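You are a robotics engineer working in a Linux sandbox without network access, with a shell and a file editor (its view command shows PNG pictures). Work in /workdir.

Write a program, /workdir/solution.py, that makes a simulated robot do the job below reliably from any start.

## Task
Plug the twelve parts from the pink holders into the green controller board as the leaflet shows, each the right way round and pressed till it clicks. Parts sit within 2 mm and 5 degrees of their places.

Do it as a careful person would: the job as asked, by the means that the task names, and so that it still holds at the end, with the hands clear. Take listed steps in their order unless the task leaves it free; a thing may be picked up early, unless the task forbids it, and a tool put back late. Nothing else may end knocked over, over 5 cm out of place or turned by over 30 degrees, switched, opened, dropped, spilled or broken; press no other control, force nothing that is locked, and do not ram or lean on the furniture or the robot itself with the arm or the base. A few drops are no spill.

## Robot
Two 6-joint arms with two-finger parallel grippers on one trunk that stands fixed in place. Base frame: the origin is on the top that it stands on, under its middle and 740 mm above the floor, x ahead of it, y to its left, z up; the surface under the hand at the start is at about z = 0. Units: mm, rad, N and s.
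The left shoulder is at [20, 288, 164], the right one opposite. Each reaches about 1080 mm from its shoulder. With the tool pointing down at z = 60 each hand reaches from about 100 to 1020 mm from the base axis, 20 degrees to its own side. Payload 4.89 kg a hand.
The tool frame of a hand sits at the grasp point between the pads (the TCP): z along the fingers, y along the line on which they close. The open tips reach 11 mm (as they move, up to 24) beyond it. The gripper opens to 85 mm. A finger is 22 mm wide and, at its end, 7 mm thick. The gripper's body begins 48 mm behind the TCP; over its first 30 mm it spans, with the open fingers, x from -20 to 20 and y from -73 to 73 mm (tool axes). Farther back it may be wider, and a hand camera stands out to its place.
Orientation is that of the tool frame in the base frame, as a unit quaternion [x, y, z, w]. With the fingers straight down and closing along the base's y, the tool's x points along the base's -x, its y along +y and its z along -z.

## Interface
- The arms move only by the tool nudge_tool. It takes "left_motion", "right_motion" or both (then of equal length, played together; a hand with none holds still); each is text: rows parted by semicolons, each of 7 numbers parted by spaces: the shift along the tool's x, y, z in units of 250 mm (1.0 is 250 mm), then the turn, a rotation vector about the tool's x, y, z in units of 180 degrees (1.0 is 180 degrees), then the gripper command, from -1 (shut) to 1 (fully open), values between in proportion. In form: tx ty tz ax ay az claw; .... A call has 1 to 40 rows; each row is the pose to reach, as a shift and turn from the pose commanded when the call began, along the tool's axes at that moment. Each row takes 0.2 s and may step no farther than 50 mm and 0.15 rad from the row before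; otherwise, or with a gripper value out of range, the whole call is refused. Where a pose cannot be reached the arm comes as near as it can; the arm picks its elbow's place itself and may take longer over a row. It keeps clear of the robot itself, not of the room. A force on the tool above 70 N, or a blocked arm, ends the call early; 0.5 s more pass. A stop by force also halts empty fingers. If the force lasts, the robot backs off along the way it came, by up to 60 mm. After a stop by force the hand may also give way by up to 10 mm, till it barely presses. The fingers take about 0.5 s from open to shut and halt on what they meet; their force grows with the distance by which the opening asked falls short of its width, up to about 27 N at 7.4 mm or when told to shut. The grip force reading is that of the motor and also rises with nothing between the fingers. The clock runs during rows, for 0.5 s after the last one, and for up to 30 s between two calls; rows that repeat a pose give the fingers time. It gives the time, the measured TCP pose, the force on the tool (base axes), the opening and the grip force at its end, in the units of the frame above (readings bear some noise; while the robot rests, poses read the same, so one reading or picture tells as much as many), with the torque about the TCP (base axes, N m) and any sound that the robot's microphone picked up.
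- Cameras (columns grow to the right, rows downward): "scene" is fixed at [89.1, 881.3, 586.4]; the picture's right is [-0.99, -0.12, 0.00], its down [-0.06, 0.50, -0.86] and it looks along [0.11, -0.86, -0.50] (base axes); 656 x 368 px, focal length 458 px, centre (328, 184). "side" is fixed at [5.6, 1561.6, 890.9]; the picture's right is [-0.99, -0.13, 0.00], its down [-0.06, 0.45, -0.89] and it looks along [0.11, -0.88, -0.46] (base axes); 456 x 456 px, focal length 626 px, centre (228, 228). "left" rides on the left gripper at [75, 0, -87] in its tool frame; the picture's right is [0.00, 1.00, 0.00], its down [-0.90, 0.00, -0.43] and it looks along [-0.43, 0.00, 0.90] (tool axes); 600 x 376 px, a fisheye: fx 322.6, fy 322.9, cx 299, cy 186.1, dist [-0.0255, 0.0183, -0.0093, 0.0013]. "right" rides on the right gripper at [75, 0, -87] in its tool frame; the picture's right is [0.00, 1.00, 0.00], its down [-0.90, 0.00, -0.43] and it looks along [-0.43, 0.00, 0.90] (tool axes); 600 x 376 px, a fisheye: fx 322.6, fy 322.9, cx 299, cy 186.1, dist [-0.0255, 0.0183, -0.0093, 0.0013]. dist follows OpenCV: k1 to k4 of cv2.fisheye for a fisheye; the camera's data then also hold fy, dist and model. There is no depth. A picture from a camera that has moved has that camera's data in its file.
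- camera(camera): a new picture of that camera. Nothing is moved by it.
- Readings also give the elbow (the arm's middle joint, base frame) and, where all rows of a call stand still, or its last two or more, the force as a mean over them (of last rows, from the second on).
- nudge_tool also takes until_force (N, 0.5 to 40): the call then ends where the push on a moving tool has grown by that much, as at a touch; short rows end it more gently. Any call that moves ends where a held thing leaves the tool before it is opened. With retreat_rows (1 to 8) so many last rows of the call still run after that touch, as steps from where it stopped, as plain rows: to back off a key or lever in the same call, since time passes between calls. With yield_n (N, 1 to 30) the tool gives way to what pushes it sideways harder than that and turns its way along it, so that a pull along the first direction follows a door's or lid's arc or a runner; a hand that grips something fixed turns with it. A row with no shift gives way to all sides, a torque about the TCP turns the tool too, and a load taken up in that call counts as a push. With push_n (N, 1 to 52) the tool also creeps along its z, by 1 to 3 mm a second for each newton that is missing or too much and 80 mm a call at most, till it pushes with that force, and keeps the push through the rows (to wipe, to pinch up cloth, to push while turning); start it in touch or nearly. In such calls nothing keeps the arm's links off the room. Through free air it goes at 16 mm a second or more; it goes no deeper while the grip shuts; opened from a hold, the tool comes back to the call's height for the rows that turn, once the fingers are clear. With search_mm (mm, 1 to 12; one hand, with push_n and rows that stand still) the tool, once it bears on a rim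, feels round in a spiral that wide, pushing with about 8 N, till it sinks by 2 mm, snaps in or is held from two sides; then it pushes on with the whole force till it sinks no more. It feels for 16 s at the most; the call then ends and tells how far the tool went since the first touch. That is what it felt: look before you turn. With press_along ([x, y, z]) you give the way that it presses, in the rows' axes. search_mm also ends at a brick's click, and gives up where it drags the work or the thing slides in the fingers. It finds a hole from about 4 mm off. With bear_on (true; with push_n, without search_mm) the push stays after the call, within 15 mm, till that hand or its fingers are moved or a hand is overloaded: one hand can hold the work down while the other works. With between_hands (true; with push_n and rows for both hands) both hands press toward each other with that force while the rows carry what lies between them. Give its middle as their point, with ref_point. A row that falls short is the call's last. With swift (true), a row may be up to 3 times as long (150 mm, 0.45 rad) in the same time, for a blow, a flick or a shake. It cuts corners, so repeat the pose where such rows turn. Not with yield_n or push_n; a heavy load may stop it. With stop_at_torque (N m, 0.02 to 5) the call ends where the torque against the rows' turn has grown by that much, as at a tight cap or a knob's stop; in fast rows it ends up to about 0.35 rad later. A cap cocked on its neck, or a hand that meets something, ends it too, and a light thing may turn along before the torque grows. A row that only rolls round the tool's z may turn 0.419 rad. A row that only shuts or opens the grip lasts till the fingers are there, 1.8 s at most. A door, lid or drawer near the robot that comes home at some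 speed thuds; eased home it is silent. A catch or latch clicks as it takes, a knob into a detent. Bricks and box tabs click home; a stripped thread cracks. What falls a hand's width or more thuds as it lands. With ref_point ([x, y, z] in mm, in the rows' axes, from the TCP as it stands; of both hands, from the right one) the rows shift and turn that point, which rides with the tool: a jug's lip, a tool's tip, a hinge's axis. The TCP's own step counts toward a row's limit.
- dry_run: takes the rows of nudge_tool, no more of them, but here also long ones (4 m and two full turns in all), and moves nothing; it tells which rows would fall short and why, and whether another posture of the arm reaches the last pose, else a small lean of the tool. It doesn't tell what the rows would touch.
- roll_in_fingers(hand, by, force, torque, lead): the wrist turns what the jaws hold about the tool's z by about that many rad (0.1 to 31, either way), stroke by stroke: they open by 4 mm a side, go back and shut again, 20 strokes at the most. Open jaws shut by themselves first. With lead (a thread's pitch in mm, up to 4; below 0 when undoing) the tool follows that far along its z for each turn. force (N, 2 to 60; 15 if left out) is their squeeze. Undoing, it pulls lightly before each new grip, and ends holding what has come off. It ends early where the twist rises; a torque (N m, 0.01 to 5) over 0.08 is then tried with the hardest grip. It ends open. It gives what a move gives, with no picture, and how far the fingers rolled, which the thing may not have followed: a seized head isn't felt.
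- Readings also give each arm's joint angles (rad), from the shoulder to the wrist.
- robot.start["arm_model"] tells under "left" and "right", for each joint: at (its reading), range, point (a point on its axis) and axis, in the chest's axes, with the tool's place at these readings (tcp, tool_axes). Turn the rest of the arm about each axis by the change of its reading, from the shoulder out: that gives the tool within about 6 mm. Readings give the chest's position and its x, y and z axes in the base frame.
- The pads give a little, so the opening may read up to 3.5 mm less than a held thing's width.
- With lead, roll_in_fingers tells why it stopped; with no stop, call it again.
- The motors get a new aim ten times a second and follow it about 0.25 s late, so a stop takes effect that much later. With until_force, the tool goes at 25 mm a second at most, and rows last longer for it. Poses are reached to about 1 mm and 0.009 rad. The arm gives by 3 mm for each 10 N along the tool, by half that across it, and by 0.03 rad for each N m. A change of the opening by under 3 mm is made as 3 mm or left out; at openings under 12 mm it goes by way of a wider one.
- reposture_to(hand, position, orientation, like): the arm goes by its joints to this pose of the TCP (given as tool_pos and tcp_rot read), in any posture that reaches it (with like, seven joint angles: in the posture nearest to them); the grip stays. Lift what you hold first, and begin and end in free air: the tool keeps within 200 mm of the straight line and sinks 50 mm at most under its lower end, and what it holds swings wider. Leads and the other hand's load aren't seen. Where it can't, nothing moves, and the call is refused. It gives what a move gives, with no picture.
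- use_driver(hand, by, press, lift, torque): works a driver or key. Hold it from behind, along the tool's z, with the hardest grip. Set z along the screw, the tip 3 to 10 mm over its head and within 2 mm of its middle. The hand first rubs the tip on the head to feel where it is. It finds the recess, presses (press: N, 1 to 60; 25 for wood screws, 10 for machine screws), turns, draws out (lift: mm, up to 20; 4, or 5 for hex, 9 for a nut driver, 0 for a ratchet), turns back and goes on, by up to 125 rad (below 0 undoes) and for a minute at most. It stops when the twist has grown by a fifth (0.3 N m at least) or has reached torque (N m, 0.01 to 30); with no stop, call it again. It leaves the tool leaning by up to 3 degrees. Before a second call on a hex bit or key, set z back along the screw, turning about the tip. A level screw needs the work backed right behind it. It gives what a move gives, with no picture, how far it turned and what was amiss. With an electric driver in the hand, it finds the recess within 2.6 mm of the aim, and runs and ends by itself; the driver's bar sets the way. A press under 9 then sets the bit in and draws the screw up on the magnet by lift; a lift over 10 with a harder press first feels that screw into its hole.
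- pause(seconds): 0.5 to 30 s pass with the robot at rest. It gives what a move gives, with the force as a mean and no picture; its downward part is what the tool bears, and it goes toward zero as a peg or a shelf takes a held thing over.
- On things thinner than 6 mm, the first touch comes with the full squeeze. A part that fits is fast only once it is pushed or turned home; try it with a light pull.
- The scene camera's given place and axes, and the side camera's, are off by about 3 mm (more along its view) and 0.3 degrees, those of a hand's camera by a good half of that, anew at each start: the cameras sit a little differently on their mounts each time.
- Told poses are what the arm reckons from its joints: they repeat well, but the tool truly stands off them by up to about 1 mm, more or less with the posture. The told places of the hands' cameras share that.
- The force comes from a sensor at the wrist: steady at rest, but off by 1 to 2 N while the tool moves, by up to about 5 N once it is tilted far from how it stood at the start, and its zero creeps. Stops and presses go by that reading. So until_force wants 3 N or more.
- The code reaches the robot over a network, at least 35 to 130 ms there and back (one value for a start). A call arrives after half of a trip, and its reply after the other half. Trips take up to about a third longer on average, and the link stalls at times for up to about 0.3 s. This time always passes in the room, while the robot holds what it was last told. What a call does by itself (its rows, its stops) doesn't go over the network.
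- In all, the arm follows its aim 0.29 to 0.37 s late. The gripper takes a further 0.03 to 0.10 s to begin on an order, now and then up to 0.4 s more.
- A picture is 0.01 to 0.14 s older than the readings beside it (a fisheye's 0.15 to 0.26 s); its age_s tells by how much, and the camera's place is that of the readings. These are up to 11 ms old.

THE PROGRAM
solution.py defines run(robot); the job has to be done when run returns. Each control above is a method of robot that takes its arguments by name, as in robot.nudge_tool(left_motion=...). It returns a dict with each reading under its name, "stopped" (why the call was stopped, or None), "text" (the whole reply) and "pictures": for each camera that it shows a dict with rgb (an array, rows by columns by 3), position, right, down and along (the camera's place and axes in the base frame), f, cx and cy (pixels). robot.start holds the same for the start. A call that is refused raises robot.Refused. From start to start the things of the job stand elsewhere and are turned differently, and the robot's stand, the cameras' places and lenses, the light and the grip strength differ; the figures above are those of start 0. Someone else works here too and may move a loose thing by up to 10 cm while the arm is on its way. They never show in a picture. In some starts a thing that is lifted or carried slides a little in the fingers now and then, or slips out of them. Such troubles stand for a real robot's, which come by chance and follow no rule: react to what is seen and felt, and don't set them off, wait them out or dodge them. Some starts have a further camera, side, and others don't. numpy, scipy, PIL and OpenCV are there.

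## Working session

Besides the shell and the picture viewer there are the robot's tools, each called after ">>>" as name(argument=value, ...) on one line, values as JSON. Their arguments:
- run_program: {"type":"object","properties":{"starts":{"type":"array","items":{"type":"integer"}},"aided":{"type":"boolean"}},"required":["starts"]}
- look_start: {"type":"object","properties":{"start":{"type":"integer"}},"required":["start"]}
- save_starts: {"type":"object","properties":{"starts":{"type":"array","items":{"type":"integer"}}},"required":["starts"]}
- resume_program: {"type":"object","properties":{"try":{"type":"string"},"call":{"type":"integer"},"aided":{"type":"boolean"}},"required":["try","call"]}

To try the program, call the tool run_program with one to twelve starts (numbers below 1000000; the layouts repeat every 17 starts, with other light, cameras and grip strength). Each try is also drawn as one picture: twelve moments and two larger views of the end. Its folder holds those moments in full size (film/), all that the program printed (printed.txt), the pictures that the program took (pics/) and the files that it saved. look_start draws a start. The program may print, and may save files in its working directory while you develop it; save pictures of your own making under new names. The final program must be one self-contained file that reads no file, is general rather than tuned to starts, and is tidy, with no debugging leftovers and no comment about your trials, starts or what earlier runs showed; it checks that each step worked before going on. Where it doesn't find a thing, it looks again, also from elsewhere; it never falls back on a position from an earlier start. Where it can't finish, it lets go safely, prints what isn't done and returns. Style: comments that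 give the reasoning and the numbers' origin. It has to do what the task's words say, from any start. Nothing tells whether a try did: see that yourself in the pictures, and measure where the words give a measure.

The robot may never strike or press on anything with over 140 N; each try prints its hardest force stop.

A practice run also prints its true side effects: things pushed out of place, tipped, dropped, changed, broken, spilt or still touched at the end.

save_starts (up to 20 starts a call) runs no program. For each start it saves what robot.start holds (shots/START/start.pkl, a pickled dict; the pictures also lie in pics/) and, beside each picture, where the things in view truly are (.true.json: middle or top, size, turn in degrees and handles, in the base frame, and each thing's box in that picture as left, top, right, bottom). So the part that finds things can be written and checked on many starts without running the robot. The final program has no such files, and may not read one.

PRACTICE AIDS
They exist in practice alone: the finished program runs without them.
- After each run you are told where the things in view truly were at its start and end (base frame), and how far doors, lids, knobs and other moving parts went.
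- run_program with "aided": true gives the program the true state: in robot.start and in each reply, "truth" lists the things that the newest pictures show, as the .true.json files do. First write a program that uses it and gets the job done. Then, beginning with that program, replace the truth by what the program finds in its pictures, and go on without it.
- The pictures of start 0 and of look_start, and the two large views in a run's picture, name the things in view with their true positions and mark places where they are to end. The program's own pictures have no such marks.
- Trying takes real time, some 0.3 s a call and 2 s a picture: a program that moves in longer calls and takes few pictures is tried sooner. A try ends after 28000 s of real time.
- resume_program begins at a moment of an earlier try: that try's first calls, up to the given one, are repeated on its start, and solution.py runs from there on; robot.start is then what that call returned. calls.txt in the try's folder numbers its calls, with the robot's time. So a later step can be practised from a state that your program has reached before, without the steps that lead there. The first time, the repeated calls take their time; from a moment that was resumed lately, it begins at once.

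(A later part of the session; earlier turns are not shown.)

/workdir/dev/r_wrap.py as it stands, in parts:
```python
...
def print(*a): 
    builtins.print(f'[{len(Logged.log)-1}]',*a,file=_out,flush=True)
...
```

```bash
cd /workdir && awk 'NR>=515 && NR<=1060' solution.py | head -c 29900
```

```text
        stops = np.concatenate([np.r_[np.linspace(a, b, int(b - a) + 2)[1:], b] for a, b in zip(marks, marks[1:])])
        rows = tool_at(self.side, np.stack([np.interp(stops, spent, angles) for angles in dense.T], -1))
        for chunk in np.array_split(rows, -(-len(rows) // 22)):      # short calls turn by less than half a turn
            self.check_arrival(chunk[-1], self.play(chunk), slack=8.0)      # long moves end up to 5 mm off

    def go(self, tool):
        goal = joints_for(self.side, tool)
        if not np.isfinite(goal).all():
            raise Trouble(f'out of reach for the {self.name} arm')
        self.go_joints(goal)

    def slide(self, goal, step=20.0, **options):
        """Moves the tool along a straight line."""
        way = offset(self.tool, goal)
        count = int(max(length(way[:3]) / step, length(way[3:]) / 0.08)) + 1
        return self.play([nudged(self.tool, way * min(i / count, 1)) for i in range(1, count + 2)], **options)

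    def reach(self, goal, step=20.0):
        """Slides to the goal, with a second go if friction or the give of the arm has left it off."""
        reply = self.slide(goal, step)
        if not reply['stopped'] and length(offset(goal, self.tool)[:3]) > 1.2:
            reply = self.slide(goal, step)
        self.check_arrival(goal, reply)

    def set_opening(self, opening):
        self.opening = opening
        self.play([self.tool] * 3)

    def view(self, picture):
        view = View(picture, self.mount)
        view.arm = self
        self.cell.mask_robot(view)
        for block in finger_blocks(self.gap):
            view.cover(place(self.tool, block), 4)
        self.cast = balance(view, self.cast)
        return view

    def look(self):
        return self.view(self.cell.robot.camera(camera=self.name)['pictures'][self.name])


# Out of the way: leaning back with the hand high over the shoulder, or upright and turned so that the
# shoulder's housing leaves the bench beside the column free.
PARKS = np.array([[heading, lift, elbow, lift + elbow, np.pi / 2, 0] for heading, lift, elbow in
                  ((0, -0.45, 1.1), (0.7, -0.1, 0.6), (1.5, 0, 0.5), (-0.7, -0.3, 0.9), (-1.5, 0, 0.5))])
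TIME_LIMIT = 4500.0      # s; five times what the job takes without mishaps


class Cell:
    """The robot with its two arms in its room."""

    def __init__(self, robot):
        self.robot, self.readings = robot, robot.start
        self.random = np.random.default_rng(0)
        self.clicks = self.knocks = 0
        self.arms = [Arm(self, name) for name in SIDES]
        # Until the bench has been seen, the walls count as just beyond the arms, and all of the bench beyond
        # the sweep of the shoulders as leaflet.
        balls = np.concatenate([arm_balls(arm.side, arm.joints) for arm in self.arms])
        radii = np.tile(BALL_RADII, 2)
        self.room = Room((balls[:, 0] + radii).max() + 20, (balls[:, 1] - radii).min() - 30,
                         np.where(COARSE.points()[..., 0] > 320, LEAFLET_HEIGHT, 0), np.zeros(COARSE.shape))

    @property
    def reason_to_stop(self):
        if self.knocks > 2:      # the map of the room must be wrong, and going on would do harm
            return 'the arms keep meeting things that were not seen'
        return 'time has run out' if self.readings['time_s'] > TIME_LIMIT else None

    def act(self, control, **arguments):
        try:
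            self.readings = control(**arguments)
        except self.robot.Refused as refusal:
            raise Trouble(f'refused: {refusal}') from None
        self.clicks += any(word in str(self.readings.get('heard')) for word in ('snap', 'click'))
        return self.readings

    def mask_robot(self, view):
        balls = [np.c_[arm_balls(arm.side, arm.joints), BALL_RADII + 6] for arm in self.arms]
        balls = np.concatenate([part[(BALL_LINKS < 8) | (length(part[-3, :3] - view.eye) > 40)] for part in balls])
        around = unit(np.array(list(itertools.product((-1, -0.4, 0.4, 1), repeat=3))))
        camera = view.pose
        for *centre, radius in np.r_[balls, POLE_BALLS]:
            if unit(centre - camera[:3, 3]) @ camera[:3, 2] > 0.2 and length(centre - camera[:3, 3]) > 1.5 * radius:
                view.cover(centre + radius * around)

    def room_at_parks(self, arm, joints):
        """For each pose of the arm (first axis) and each park of the other: the room between the two."""
        rooms = np.stack([arm.clearance_to_other(joints, park) for park in PARKS], -1)
        return np.where(arm.other.own_clearance(PARKS) > 0, rooms, -np.inf)

    def make_way(self, arm, joints):
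        """Parks the other arm so that this one can take all these joint angles."""
        rooms, other = self.room_at_parks(arm, joints).min(0), arm.other
        if not rooms.max() > 0:      # NaN stands for a pose out of reach
            raise Trouble(f'no room for the {arm.name} arm')
        parks = PARKS[rooms >= min(rooms.max(), 25)]
        if np.abs(other.joints - parks).max(1).min() < 0.1:
            return
        try:
            if other.clearance_to_other(parks[:1])[0] < 0:
                raise Trouble('the park is taken')
            other.go_joints(parks[0])
        except Trouble:
            arm.go_joints(PARKS[0])
            other.go_joints(parks[0])


# ---------------------------------------------------------------- the bench as a whole

# Colours are compared as (log red/green, log blue/green, log brightness): shade changes only the last.
WOOD, PINK = np.array([0.23, -0.34, 4.75]), np.array([0.30, 0.04, 5.0])


def log_colours(rgb):
    logs = np.log(rgb + 4)
    return np.stack([logs[..., 0] - logs[..., 1], logs[..., 2] - logs[..., 1], logs.mean(-1)], -1)


def is_wood(colours):
    """Wood's hue, at the strength that its grain allows; the walls have less than half of it."""
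    strength = colours[..., :2] @ WOOD[:2] / (WOOD[:2] @ WOOD[:2])
    return (strength > 0.66) & (strength < 1.5) & (length(colours[..., :2] - strength[..., None] * WOOD[:2]) < 0.09)


def is_pink(colours):
    return (length(colours[..., :2] - PINK[:2]) < 0.13) & (colours[..., 2] > 4.2)


def is_green(colours):
    return (colours[..., 0] < -0.15) & (colours[..., 1] < 0.0)


def regions(mask, least=0):
    """The connected parts of a mask with at least so many cells, largest first."""
    count, labels, stats, _ = cv2.connectedComponentsWithStats(mask.astype(np.uint8), connectivity=4)
    sizes = stats[:, cv2.CC_STAT_AREA]
    return [labels == i for i in sorted(range(1, count), key=lambda i: -sizes[i]) if sizes[i] >= least]


def opened(mask, radius):
    return cv2.morphologyEx(mask.astype(np.uint8), cv2.MORPH_OPEN, disc(radius)) > 0


def closed(mask, radius):
    return cv2.morphologyEx(mask.astype(np.uint8), cv2.MORPH_CLOSE, disc(radius)) > 0


# As measured in pictures: the green board and the steel plate under it (half sizes and height), and a holder.
BOARD_TOP, BOARD_HALF, PLATE_HALF = 13.2, np.array([120.0, 80.0]), np.array([132.0, 86.0])
PLATE_TOP = 6.0
HOLDER_TOP, HOLDER_HALF = 10.0, np.array([85.0, 62.5])
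MAP = Grid(4.0)


class Bench:
    """What all pictures so far show of the bench, cell by cell."""

    def __init__(self):
        self.seen, self.wood, self.pink, self.green = np.zeros((4,) + MAP.shape)
        self.board = None
        self.holders = []

    def add(self, view):
        for height, test, count in ((0, is_wood, self.wood), (HOLDER_TOP, is_pink, self.pink),
                                    (BOARD_TOP, is_green, self.green)):
            points = MAP.points(height)
            pixels = view.project(points)
            # Near and steep views count most.
            weight = view.shows(pixels) * (unit(view.eye - points)[..., 2] > 0.4) * (400 / length(view.eye - points)) ** 4
            count += weight * test(sample(view.colours, pixels))
        self.seen += weight

    def fade(self):
        """Lets the coming views outweigh those so far, since things may have been moved."""
        for count in (self.seen, self.wood, self.pink, self.green):
            count *= 0.03

    def rectangles(self, count, half):
        """Poses of the patches of one colour that are about as large as the rectangle, the likest first."""
        found = []
        for region in regions(opened(closed(count > 0.5 * self.seen, 3), 6), 2 * half.prod() / MAP.cell ** 2):
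            centre, size, angle = cv2.minAreaRect(MAP.points()[region][:, :2].astype(np.float32))
            misfit = np.abs(np.sort(size) / np.sort(2 * half) - 1).max()
            if misfit < 0.25:
                found.append((misfit, pose(turn('z', rad(angle + 90 * (size[0] < size[1]))), (*centre, 0))))
        return [where for _, where in sorted(found, key=lambda entry: entry[0])]

    def footprint(self, where, half, grid=MAP):
        return grid.fill(np.zeros(grid.shape, np.uint8), place(where, box((*-half, 0), (*half, 0))), 1) > 0

    def update(self):
        """Sorts the cells into bare bench (with the board, the holders and small things) and the rest."""
        self.holders = self.rectangles(self.pink, HOLDER_HALF)
        flat = opened(self.wood > 0.1 * self.seen, 1)
        for where, half in [(where, HOLDER_HALF) for where in self.holders] + [(self.board, PLATE_HALF)]:
            if where is not None:
                flat |= self.footprint(where, half + 8)
        flat = regions(closed(flat, 2))[0]
        self.flat = ~opened(~flat, 7)      # what is less than 60 mm across is taken for a part
        self.margins = ndimage.distance_transform_edt(self.flat) * MAP.cell

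    def room(self):
        """The walls stand where the wood ends. Behind the board, what isn't bench counts as leaflet."""
        x, y = MAP.points()[:, 0, 0], MAP.points()[0, :, 1]
        back_wall = x[self.flat.sum(1) > 80 / MAP.cell].max()
        right_wall = y[self.flat.sum(0) > 120 / MAP.cell].min()
        behind = 320 if self.board is None else self.board[0, 3] + 60
        # A leaflet leans back by 32 degrees from its lower edge; 1.8 is a little steeper than that.
        depth = np.cumsum(~self.flat & (x > behind)[:, None], 0) * MAP.cell
        tall = np.where(self.flat, 0, np.minimum(1.8 * depth, LEAFLET_HEIGHT))
        return Room(back_wall, right_wall, COARSE.copied(MAP, ndimage.maximum_filter(tall, 3)),
                    COARSE.copied(MAP, self.margins))


def find_cast(colours):
    """A camera's colour cast, from a picture with paper or wall and, most likely, some wood in it.

    All three lie along one line of hues. The wood takes up the last 0.15 at the line's warm end, however
    little of it shows, and its middle is at least 0.3 from the cold end.
    """
    along = unit(WOOD[:2])
    warmth, tint = colours[:, :2] @ along, colours[:, :2] @ (-along[1], along[0])
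    on_line = (np.abs(tint - np.median(tint)) < 0.1) & (colours[:, 2] > np.median(colours[:, 2]) - 1)
    cold, warm = np.percentile(warmth[on_line], (3, 99))
    wood = np.median(colours[on_line & (warmth > warm - 0.15)], 0)
    return wood - WOOD + np.r_[along, 0] * max(cold + 0.3 - wood[:2] @ along, 0)


def balance(view, cast=None):
    """Gives the view its colours, with the camera's cast and exposure taken out by way of the wood.

    Returns the cast, for later views of that camera that may show little wood.
    """
    colours = log_colours(view.smooth)
    some = colours[::4, ::4][view.clear[::4, ::4] > 0]
    cast = find_cast(some) if cast is None else cast
    wood = some[is_wood(some - cast)]
    if len(wood) > len(some) / 2:      # views full of wood tell it best, and their mean evens out grain and shade
        cast = 0.7 * cast + 0.3 * (np.median(wood, 0) - WOOD)
    exposure = np.median(wood[:, 2]) - WOOD[2] if len(wood) > 500 else cast[2]
    view.colours = (colours - (cast[0], cast[1], exposure)).astype(np.float32)
    return cast


# ---------------------------------------------------------------- the board

def rectangle(width, depth, x=0.0, y=0.0, cut=0.0):
    """Corners, anticlockwise; `cut` takes off the corner at -x, -y, as the keys do."""
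    w, d = width / 2, depth / 2
    corners = [(w, -d), (w, d), (-w, d)] + ([(-w, cut - d), (cut - w, -d)] if cut else [(-w, -d)])
    return np.array(corners) + (x, y)


def circle(diameter, x=0.0, y=0.0, count=24, flat=None):
    """A polygon, anticlockwise; `flat` cuts it off that far below its middle."""
    half = 0.0 if flat is None else np.arccos(2 * flat / diameter)
    angles = np.linspace(half, 2 * np.pi - half, count + 1)[:count + (flat is not None)] - np.pi / 2
    return diameter / 2 * np.c_[np.cos(angles), np.sin(angles)] + (x, y)


def outward(outline):
    sides = unit(np.roll(outline, -1, 0) - outline)
    return np.c_[sides[:, 1], -sides[:, 0]]


def grown(outline, by):
    normals = outward(outline)
    before = np.roll(normals, 1, 0)
    return outline + by * (normals + before) / (1 + (normals * before).sum(1))[:, None]


def at_height(outline, z):
    return np.c_[outline, np.full(len(outline), z)]


def spread(start, end, spacing):
    """Points along a line, the ends left out."""
    count = max(1, round(length(end - start) / spacing))
    return start + (end - start) * (np.arange(count)[:, None] + 0.5) / count


# The plugs' outlines: the sockets' openings as measured in pictures, less the 0.3 mm of play on each side.
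PLUGS = {'radio': rectangle(14, 26, cut=5.5), 'cpu': rectangle(28, 24, cut=5.5), 'display': rectangle(32, 20, cut=5.5),
         'buzzer': circle(18, count=9, flat=5.6), 'tilt': rectangle(16, 16, cut=5.5),
         'motor': rectangle(16, 22, cut=5.5), 'fuse': rectangle(24, 3.2), 'relay': rectangle(23, 11, cut=4.2),
         'terminal': rectangle(18, 9, cut=3.4)}
# The sockets in the leaflet's order, in the board's frame (x to the right of its print, y up).
SOCKETS = [('radio', -87, 53), ('cpu', -29, 53), ('display', 29, 53), ('buzzer', 87, 53), ('tilt', -29, 3),
           ('knob', 29, 3), ('motor', -87, 3), ('motor', 87, 3), ('fuse', -29, -47), ('relay', 29, -47),
           ('terminal', -87, -47), ('terminal', 87, -47)]
RIM_TOP, PLAY, RIM_WIDTH = 20.1, 0.3, 2.5
SHAFT_TOP = 29.0      # the knob has no socket: it goes on a shaft that stands on a grey block of the rims' height


def rim_edges():
    """Points along both edges of the rims' tops, the directions in which the white ends, and their sockets."""
    points, normals, owners = [], [], []
    for index, (kind, x, y) in enumerate(SOCKETS):
        rings = ([(rectangle(17, 17), 1)] if kind == 'knob' else
                 [(grown(PLUGS[kind], PLAY), -1), (grown(PLUGS[kind], PLAY + RIM_WIDTH), 1)])
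        for outline, sign in rings:
            corners = at_height(outline + (x, y), RIM_TOP)
            for start, end, normal in zip(corners, np.roll(corners, -1, 0), at_height(outward(outline), 0)):
                line = spread(start, end, 3.0)
                points += list(line)
                normals += [sign * normal] * len(line)
                owners += [index] * len(line)
    return np.array(points), np.array(normals), np.array(owners)


RIM_POINTS, RIM_NORMALS, RIM_OWNERS = rim_edges()


def across(view, points, tangents):
    """The points' pixels, and the unit normals in the picture of the edges that run through them."""
    pixels, further = view.project(np.array([points, points + 0.1 * tangents]))
    along = unit(further - pixels)
    return pixels, np.c_[along[:, 1], -along[:, 0]]


def find_edges(view, pixels, normals, reach, step_of):
    """Looks along each normal for an edge within `reach` pixels, the strong and near rather than others.

    step_of turns the changes of colour along the way into the strength of the edge that is wanted.
    Returns how far off the edges are, and how clear (0 to 1).
    """
    offsets = np.arange(-np.ceil(reach) - 1.5, np.ceil(reach) + 1.6, 0.5)
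    lines = pixels[:, None] + offsets[:, None] * normals[:, None]
    beside = normals[:, None, ::-1] * (1, -1)
    colours = sample(view.smooth, np.array([lines - beside, lines, lines + beside])).mean(0)
    strength = step_of((colours[:, 4:] - colours[:, :-4]) / (colours[:, 2:-2].mean(-1, keepdims=True) + 40))
    before, here, after, offsets = strength[:, :-2], strength[:, 1:-1], strength[:, 2:], offsets[3:-3]
    clarity = np.where((here >= before) & (here > after), here.clip(0) ** 2 / (here ** 2 + 0.12 ** 2), 0)
    best = np.arange(len(pixels)), (np.sqrt(here.clip(0)) * clarity * np.exp(-(offsets / reach) ** 2)).argmax(1)
    fraction = (after - before)[best] / np.maximum((4 * (2 * here - before - after))[best], 1e-6)
    return offsets[best[1]] + fraction.clip(-0.25, 0.25), clarity[best]


def fit_edges(values, spreads, match, reaches):
    """Adjusts values so that a model's edges fall on the pictures'; a priori they are 0 +- spreads.

    match(values, reach) finds the edges. It returns a function that gives the model's distances from them
    for other values, and their weights. Returns the values and the share of edges that fit.
    """
    values, spreads = np.array(values, float), np.asarray(spreads, float)
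    deltas = np.diag(np.minimum(spreads, 1) * 1e-3)
    for reach in reaches:
        distances, weights = match(values, reach)
        first = distances(values)
        slopes = np.stack([(distances(values + delta) - first) / delta.sum() for delta in deltas], 1)
        step = np.zeros(len(values))
        for _ in range(4):
            left = first + slopes @ step
            weighted = slopes.T * weights / (1 + (left / (0.3 * reach)) ** 2) ** 2
            step = -np.linalg.solve(weighted @ slopes + np.diag(spreads ** -2), weighted @ first + values / spreads ** 2)
        values += step
    return values, (weights * np.exp(-left ** 2)).sum() / max(len(left), 1)


def match_rims(view, board, points, normals, reach):
    """The rim points that the view shows, each with the line in the picture that it belongs on."""
    seen = view.shows(view.project(place(board, points)))
    points, tangents = points[seen], np.cross(UP, normals[seen]) @ board[:3, :3].T
    pixels, normals = across(view, place(board, points), tangents)
    normals *= -1      # seen from above, this points away from the white
    offsets, weights = find_edges(view, pixels, normals, reach, lambda change: -change.mean(-1))
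    return points, normals, (pixels * normals).sum(1) + offsets, weights


def rough_board(view, guess):
    """Slides and turns the pattern of the rims about the guess, both ways round, till it lies on white."""
    grid = np.stack(np.meshgrid(np.arange(-150, 151), np.arange(-150, 151), RIM_TOP), -1)[:, :, 0]
    pixels = view.project(place(guess, grid))
    white = sample(view.smooth, pixels).min(-1)
    white = (view.shows(pixels) * (white - cv2.blur(white, (9, 9)))).astype(np.float32)
    best = []
    for angle in rad(np.add.outer((0, 180), np.arange(-8, 8.1, 1.0)).ravel()):
        pattern = np.zeros((261, 261), np.float32)
        middles = np.rint((RIM_POINTS - RIM_NORMALS * RIM_WIDTH / 2) @ turn('z', angle).T + 130).astype(int)
        pattern[middles[:, 1], middles[:, 0]] = 1
        _, score, _, (x, y) = cv2.minMaxLoc(cv2.matchTemplate(white, pattern, cv2.TM_CCORR))
        best.append((score, guess @ pose(turn('z', angle), (x - 20, y - 20, 0))))
    return max(best, key=lambda entry: entry[0])[1]


def fit_board(views, guess, spreads, mounts=(), use=slice(None), reaches=(4, 3, 2, 2, 1.5)):
    """The board's pose from its rims, and the share of them that fit. Also adjusts the camera mounts given.

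    spreads: how far the guess may be off in x, y, z and about z.
    """
    def apply(values):
        for mount, part in zip(mounts, values[4:].reshape(-1, 6)):
            mount[:] = part
        return guess @ pose(turn('z', values[3]), values[:3])

    def match(values, reach):
        board = apply(values)
        found = [match_rims(view, board, RIM_POINTS[use], RIM_NORMALS[use], reach) for view in views]

        def distances(trial):
            moved = apply(trial)
            return np.concatenate([(view.project(place(moved, points)) * normals).sum(1) - lines
                                   for view, (points, normals, lines, _) in zip(views, found)])

        # The arm's own errors are the same for all edges of a picture, so that these count as few.
        return distances, np.concatenate([entry[3] for entry in found]) * 0.2

    # The cameras sit about 1.5 mm and 0.17 degrees off their told poses.
    values, share = fit_edges(np.concatenate([np.zeros(4), *mounts]), [*spreads, *([1.2] * 3 + [0.003] * 3) * len(mounts)],
                              match, reaches)
    return apply(values), share / 0.2


# ---------------------------------------------------------------- the parts' shapes, and finding their poses

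# What a face may be painted with. For the first three the pictures are asked; metal mirrors anything.
BODY, DARK, LIGHT, METAL = range(4)
PLUG_LENGTH = 6.5
SHADE_BLUR = 2.0      # changes of brightness that are slower than this (mm) are shade or glare, not print
# Directions to look from, evenly spread, about 6 degrees apart.
SIGHTS = np.array([(np.sqrt(1 - z * z) * np.cos(a), np.sqrt(1 - z * z) * np.sin(a), z)
                   for z, a in zip(np.linspace(-0.999, 0.999, 1200), np.arange(1200) * 2.39996)], np.float32)


def lettering(prints):
    """A part's top at 8 pixels per mm: 1 where it is lighter than its ground, -1 where darker.

    prints: (text, or None for a patch; x, y, width, height, shade).
    """
    image = np.zeros((400, 400), np.float32)
    for text, x, y, width, height, shade in prints:
        ink = np.full((1, 1), 255, np.uint8)
        if text:
            ink = cv2.putText(np.zeros((80, 500), np.uint8), text, (20, 60), cv2.FONT_HERSHEY_SIMPLEX, 2, 255, 8)
            left, top, columns, rows = cv2.boundingRect(ink)
            ink = ink[top:top + rows, left:left + columns]
        ink = cv2.resize(ink[::-1], (round(8 * width), round(8 * height)), interpolation=cv2.INTER_AREA) / 255
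        column, row = round(200 + 8 * x - 4 * width), round(200 + 8 * y - 4 * height)
        ground = image[row:row + ink.shape[0], column:column + ink.shape[1]]
        ground += ink * (shade - ground)
    return cv2.GaussianBlur(image, (0, 0), 3.5) - cv2.GaussianBlur(image, (0, 0), 8 * SHADE_BLUR)


class Shape:
    """A part as upright prisms (outline, bottom, top, paint), the first of which is the body that is gripped.

    The origin is under its foot, and its axes are the board's once it is plugged in.
    """

    def __init__(self, colour, blocks, prints=(), underside=(), turns=1):
        self.colour, self.blocks = np.array(colour), blocks
        self.turns = turns      # in how many ways round it fits its socket
        outline, self.bottom, self.top, _ = blocks[0]
        self.is_round = len(outline) > 4
        self.half = np.abs(outline).max(0)
        self.corners = [np.r_[at_height(outline, low), at_height(outline, high)] for outline, low, high, _ in blocks]
        self.hull = np.concatenate(self.corners)
        self.height = self.hull[:, 2].max()
        self.middle = UP * self.height / 2
        random = np.random.default_rng(0)
        faces, edges = (random.permutation(np.concatenate(rows)) for rows in zip(*map(self.sampled, blocks)))
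        faces = faces[~self.inside(faces[:, :3] + 0.02 * faces[:, 3:6])]
        edges = edges[~self.inside(edges[:, :3] + 0.02 * (edges[:, 3:6] + edges[:, 6:9]))][:600]
        # In random order, so that the first so many are always spread over the whole part.
        self.points, normals, self.paints = faces[:600, :3], faces[:600, 3:6], faces[:600, 6].astype(int)
        self.edge_points, self.tangents = edges[:, :3], edges[:, 9:]
        on_top = (faces[:, 5] > 0.5) & (faces[:, 2] > self.top - 0.01)
        printed = faces[on_top | (faces[:, 5] < -0.5) & bool(underside)][:1200]
        self.print_points = printed[:, :3]
        self.pattern = np.where(printed[:, 5] > 0, *(sample(lettering(marks), 8 * printed[:, :2] + 199.5)
                                                     for marks in (prints, underside)))
        # For each direction to look from: how much of each point shows.
        self.face_weights = np.float16((SIGHTS @ normals.T).clip(0) * self.unhidden(self.points + 0.02 * normals))
        self.print_weights = np.float16((SIGHTS @ printed[:, 3:6].T - 0.2).clip(0)
                                        * self.unhidden(self.print_points + 0.02 * printed[:, 3:6]))
        one, two = SIGHTS @ edges[:, 3:6].T > 0, SIGHTS @ edges[:, 6:9].T > 0
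        sharp = (edges[:, 3:6] * edges[:, 6:9]).sum(1) < 0.8
        self.edge_weights = (np.where(one != two, 1, 0.6 * (one & sharp)) * np.sqrt(1.001 - (SIGHTS @ self.tangents.T) ** 2)
                             * self.unhidden(self.edge_points + 0.02 * (edges[:, 3:6] + edges[:, 6:9])))
        self.edge_weights = np.float16(self.edge_weights / self.edge_weights.mean())
        # Points that are seen just beside the part.
        self.halo = (self.edge_points + 1.7 * (edges[:, 3:6] + edges[:, 6:9]))[:250]
        self.halo_weights = self.unhidden(self.halo, -np.inf)

    @staticmethod
    def sampled(block):
        """Rows for the faces (point, normal, paint) and for the edges (point, both faces' normals, tangent)."""
        outline, low, high, paint = block
        sides = at_height(outward(outline), 0)
        grid = np.mgrid[-20:20:0.7, -20:20:0.7].reshape(2, -1).T
        grid = grid[(grid @ sides[:, :2].T < (outline * sides[:, :2]).sum(1)).all(1)]
        faces = [(*point, z, 0, 0, sign, paint) for point in grid for z, sign in ((low, -1), (high, 1))]
        edges = []
        for start, end, normal, before in zip(outline, np.roll(outline, -1, 0), sides, np.roll(sides, 1, 0)):
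            if high - low > 0.4:
                faces += [(*point, z, *normal, paint) for point in spread(start, end, 0.7)
                          for z in spread(np.array([low]), np.array([high]), 0.7)[:, 0]]
                edges += [(*start, z, *normal, *before, *UP) for z in spread(np.array([low]), np.array([high]), 1.4)[:, 0]]
            edges += [(*point, z, *normal, 0, 0, sign, *unit(end - start), 0) for point in spread(start, end, 1.4)
                      for z, sign in ((high, 1), (low, -1)) if high - low > 0.9 or (sign > 0) == (high > 0)]
        return np.array(faces, np.float32), np.array(edges, np.float32)

    def planes(self):
        for outline, low, high, _ in self.blocks:
            sides = outward(outline)
            yield (np.r_[at_height(sides, 0), [UP, -UP]].astype(np.float32),
                   np.r_[(outline * sides).sum(1), high, -low].astype(np.float32))

    def inside(self, points):
        return np.any([(points @ normals.T < levels).all(1) for normals, levels in self.planes()], 0)

    def unhidden(self, points, start=0.0):
        """For each sight and point: whether the ray from the point misses all prisms."""
        free = np.ones((len(SIGHTS), len(points)), bool)
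        for normals, levels in self.planes():
            enter, leave = np.full(free.shape, start, np.float32), np.full(free.shape, np.inf, np.float32)
            for normal, level in zip(normals, levels):
                rate = SIGHTS @ normal + 1e-9
                meet = np.outer(1 / rate, level - points.astype(np.float32) @ normal)
                enter[rate < 0] = np.maximum(enter[rate < 0], meet[rate < 0])
                leave[rate > 0] = np.minimum(leave[rate > 0], meet[rate > 0])
            free &= enter >= leave
        return free


def make_shapes():
    """Sizes, prints and colours (as in log_colours) as measured in pictures."""
    def plug(kind, paint=DARK):
        return PLUGS[kind], 0, PLUG_LENGTH, paint

    def module(kind, width, depth, top=16):
        return [(rectangle(width, depth), PLUG_LENGTH, top, BODY), plug(kind, BODY if kind == 'display' else DARK)]

    def pads(width, depth):
        return [(None, x, 0, 1.4, depth - 4, 0.4) for x in (2 - width / 2, width / 2 - 2)]

    return {
        'radio': Shape((0.07, -0.12, 4.8), module('radio', 20, 32) + [(rectangle(13, 17, 0, -3), 16, 19, METAL)],
                       [('RF', 0, -3, 8.3, 4.6, -1)] + [(None, x, 11, 0.8, 6, -0.6) for x in (-3.5, -1.4, 0.7, 2.8, 4.9)]),
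        'cpu': Shape((-0.4, 0.58, 4.0), module('cpu', 34, 30) + [
            (rectangle(16, 16, -2, 2), 16, 16.7, METAL), (rectangle(14, 14, -2, 2), 16.7, 17, DARK),
            (rectangle(4.4, 9.4, 10.5, 4), 16, 18, METAL)],
                     pads(34, 30) + [('CPU', 0, -10.5, 16.5, 5.8, 1), (None, -2, 2, 16, 16, 0.7),
                                     (None, -2, 2, 14, 14, -0.4), (None, 10.5, 4, 4.4, 9.4, 0.7)]),
        'display': Shape((0.12, -0.15, 3.4), module('display', 38, 26) + [(rectangle(31, 17.5, 0, 1), 16, 20, BODY)],
```

```bash
cd /workdir && grep -nE "#|\"\"\"" solution.py | awk -F: '$1>1000 && $1<1830' | sed -E 's/^([0-9]+):.*(#.*)$/\1 \2/; s/^([0-9]+): +/\1 /' | cut -c1-150; grep -niE "start [0-9]|trial|earlier run|run [0-9]|debug|todo|DEV|open\(|pickle|truth" solution.py
```

```text
1002 """Rows for the faces (point, normal, paint) and for the edges (point, both faces' normals, tangent)."""
1028 """For each sight and point: whether the ray from the point misses all prisms."""
1042 """Sizes, prints and colours (as in log_colours) as measured in pictures."""
1081 # no hue tells these apart
1085 """From -1 to 1: how well the colours go with a paint's."""
1088 # Glare and deep shade both wash a hue out, but keep its direction; it counts while it outdoes the wood's.
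1093 # the board is green too, but bluer at the same brightness
1096 # Greys take on some of the wood's hue in its light, the more the darker they are.
1106 """The piece of a view round a point, straightened, with what the search asks of it laid out as maps."""
1111 # pixels per mm
1132 # Edges, as their strength times their doubled direction. Soft changes are shadow or glare and are taken
1133 # off; a faint edge counts nearly as much as a strong one, unless the strong one is right beside it.
1140 # by how much things seem shifted in this view
1143 """Paints, edges and shade, blurred by so many mm."""
1154 """For each pose of the part: how well colours, edges and prints agree, judged by `count` points each."""
1186 """How bright the part's body would be at this pose."""
1195 """The poses turned about their point `middle` by steps[..., 3:] and shifted by steps[..., :3], in base axes."""
1202 # the freedom of a part that stands on something level
1206 """Looks for the pose of a part that explains several views best."""
1207 # Each stage: blur (mm), points, first and last size of the steps tried (mm), rounds.
1209 # of colour, halo, outline and print
1224 """How well the part's edges and print show at this pose, whatever glare has done to its colour."""
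1228 """Above 0.2 for a part that is there: its edges show, and its colour fills its outline and ends there."""
1233 # On the whole a grey body shows 0.4 +- 0.3 brighter than its paint; the knob's and the buzzer's are 0.9 apart.
1238 """Tries random steps from each pose and follows the better ones; returns the best distinct poses."""
1249 """The best poses that differ; without `spin`, a round part's turn about its axis is no difference."""
1259 """Poses that fit, the best first, for a part that lies in any way with its middle near the centre."""
1262 # the first pass only tells where it is
1271 """Turned over or round, a part has much the same outline; so this tries those ways, and then looks closely."""
1279 # only the print tells its ends and its spin, and that takes a close look
1286 """The score, the certainty and the pose when each view may be shifted a little on its own.
1289 """
1298 # What the views' shifts have in common is the part's.
1309 """The fit with the part exactly level on the bench or a holder, if it is nearly so and fits as well."""
1323 """The certainty, the pose, and by how much that leads over any pose that would call for another grip."""
1326 # The axis always matters, and which way round it is does when it stands.
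1332 # ---------------------------------------------------------------- choosing where to look from
1335 """For each eye and point: whether one of that eye's balls lies between them."""
1344 """Tool poses from which the arm's camera sees the points, and their costs, the best first.
1348 """
1350 # The target stands above the picture's middle, where the open fingers don't cover it.
1382 # ---------------------------------------------------------------- finding the parts
1391 # seen from close by, and not touched since
1392 # pressed in its socket in vain
1393 # its pose as believed, if by that belief it hasn't gone into its socket
1394 # lying where the fingers have found no way to it
1395 # tool poses with which it couldn't be gripped
1407 """A prior for Search: a part isn't sunk in the bench or the board, doesn't hover, and most often stands upright.
1410 """
1415 # The map of the ground may be out of date, so that hovering costs no more than a weak clue is worth.
1417 # A plug that hasn't gone in was either ill aimed or the wrong way round; that decides a close call.
1424 """For each kind, the middles of the patches of its colour, the likeliest first."""
1426 # What no picture shows counts as of every colour, so that the rim of the unseen doesn't stand out.
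1439 # A patch of a part's size stands out from what is round it; the board and its plate don't.
1447 """The nearest views that show most of a part at the centre."""
1454 """Up to wanted[kind] parts of each kind, where `allowed` and not at the points taken[kind]."""
1465 # Greys and blacks look alike, so each place goes to the kind that is surest of it.
1473 # ---------------------------------------------------------------- choosing grips
1476 # how far over a grip the hand stops to look, and how far it lifts
1477 # The costs in this section only rank the ways to go on; a plain grip from above costs about 2.
1482 """The turns about a part's axis at which its body offers two opposite sides."""
1487 """A part's pairs of opposite faces: the pose of their middle (y across them), points on them, their distance."""
1488 # about half a square mm each
1491 # A round body gives each pad a line to press on; it holds as well as a strip 14 mm wide.
1495 # A part that lies where the fingers can't get at its sides is taken by its top and its foot.
1502 """Ways to hold a part by two opposite faces: tool poses in its frame, widths, and costs.
1506 """
1523 # a top and a foot are no smooth faces
1526 """The cheapest grip of each of the cheapest families."""
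1532 """Grips across a part's corners, for one that lies where no two opposite faces can be got at.
1535 """
1545 # The fingertips go `depths` beyond the part's middle; leaning ones take it nearer to their lower edge.
1548 # The more skew and the shallower a grip is, the likelier the pads squeeze the part out.
1558 """The tool drawn back the steepest way along which the pads keep their planes."""
1564 """The more a hand slants, the nearer its body comes to the bench; beyond 66 degrees it lies on it."""
1570 """How near fingers that open by `play` a side come to things on the bench; inf where they would touch."""
1578 # Only the fingertips may come as near as a millimetre.
1586 """What it takes the arm to come down to each of the tool poses; inf where it can't."""
1600 """One pick and where it leads: into the socket, or to a better place on the bench."""
1606 # by how much the fingers open round the part, on each side
1610 """Finds the best way to bring a part to one of its seats, or nearer to that by way of a spot on the bench."""
1615 # Leaning grips push less straight, so they are for what can't be done otherwise.
1626 """For each grip the cost of taking the part with it, and by how much the fingers can open round it."""
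1639 """The part on the bench at each of the spots, turned by `face` and then every way round."""
1647 """The costs of the grips, with their slant at this pose; inf for those that would touch the bench."""
1657 """What is still to do from each resting pose: a pick that plugs the part in, or that stands it up."""
1670 """Of the moves with these grips, goals and costs so far, the best if it beats `best`; else that."""
1679 # The shorter the carry and the less the wrist turns on it, the better.
1693 # A part that stands on a narrow foot may topple.
1704 """The best move to one of the spots that leaves the part the same way up as at this pose."""
1716 """None if the part can't be gripped as it lies."""
1736 """The best way to set down a part that is already held."""
1749 """Of several strokes with shut fingers, the arm and the number of the best."""
1760 """The arm and the tool pose with which shut fingers touch the middle of the part's top."""
1763 # Leaning fingers touch with their lower edge.
1771 """The arm, and the tool poses between which shut fingers push the part along, rather towards the target."""
1781 # A little chance keeps it from repeating a push that does nothing.
1788 # ---------------------------------------------------------------- what is where
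1790 # from close by a part's certainty is 0.25 or more, and that of anything else 0.2 or less
1794 """Points over a piece of the bench."""
1800 """What the robot knows of the bench, the board and the parts, and how it looks for more."""
1805 # the plugged ones by socket
1806 # places where a close look found no such part
1807 # by kind: where a part went missing
1808 # places that seemed bare, but weren't
1818 """A list with a view of the points from a hand; it is empty if no hand gets there."""
915:        def distances(trial):
916:            moved = apply(trial)
```

```bash
cd /workdir && sed -i 's/def distances(trial):/def distances(others):/; s/moved = apply(trial)/moved = apply(others)/' src/e_board.py && python dev/build.py && python dev/lint.py; grep -n "print(" solution.py; cp solution.py /tmp/final_035.py; cp -r src /tmp/src_035; md5sum solution.py; python -c "
import time; t=time.time(); import solution; print('import', round(time.time()-t,1))"; rm -rf __pycache__
```

```text
703:    def footprint(self, where, half, grid=MAP):
712:                flat |= self.footprint(where, half + 8)
1941:        return BOARD_TOP * self.bench.footprint(self.board, BOARD_HALF - 3, FINE).astype(np.float32), things
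1968:        allowed = opened(self.bench.flat, 2) & (on_board | ~self.bench.footprint(self.board, BOARD_HALF))
2396:        print(f'Nothing is plugged in: {trouble}.')
2415:            print(f'Not done: part {index + 1} of 12, the {kind} ({reason}).')
7a31ec7e2263be6fb7fe83037849c6d9  solution.py
import 3.1
```

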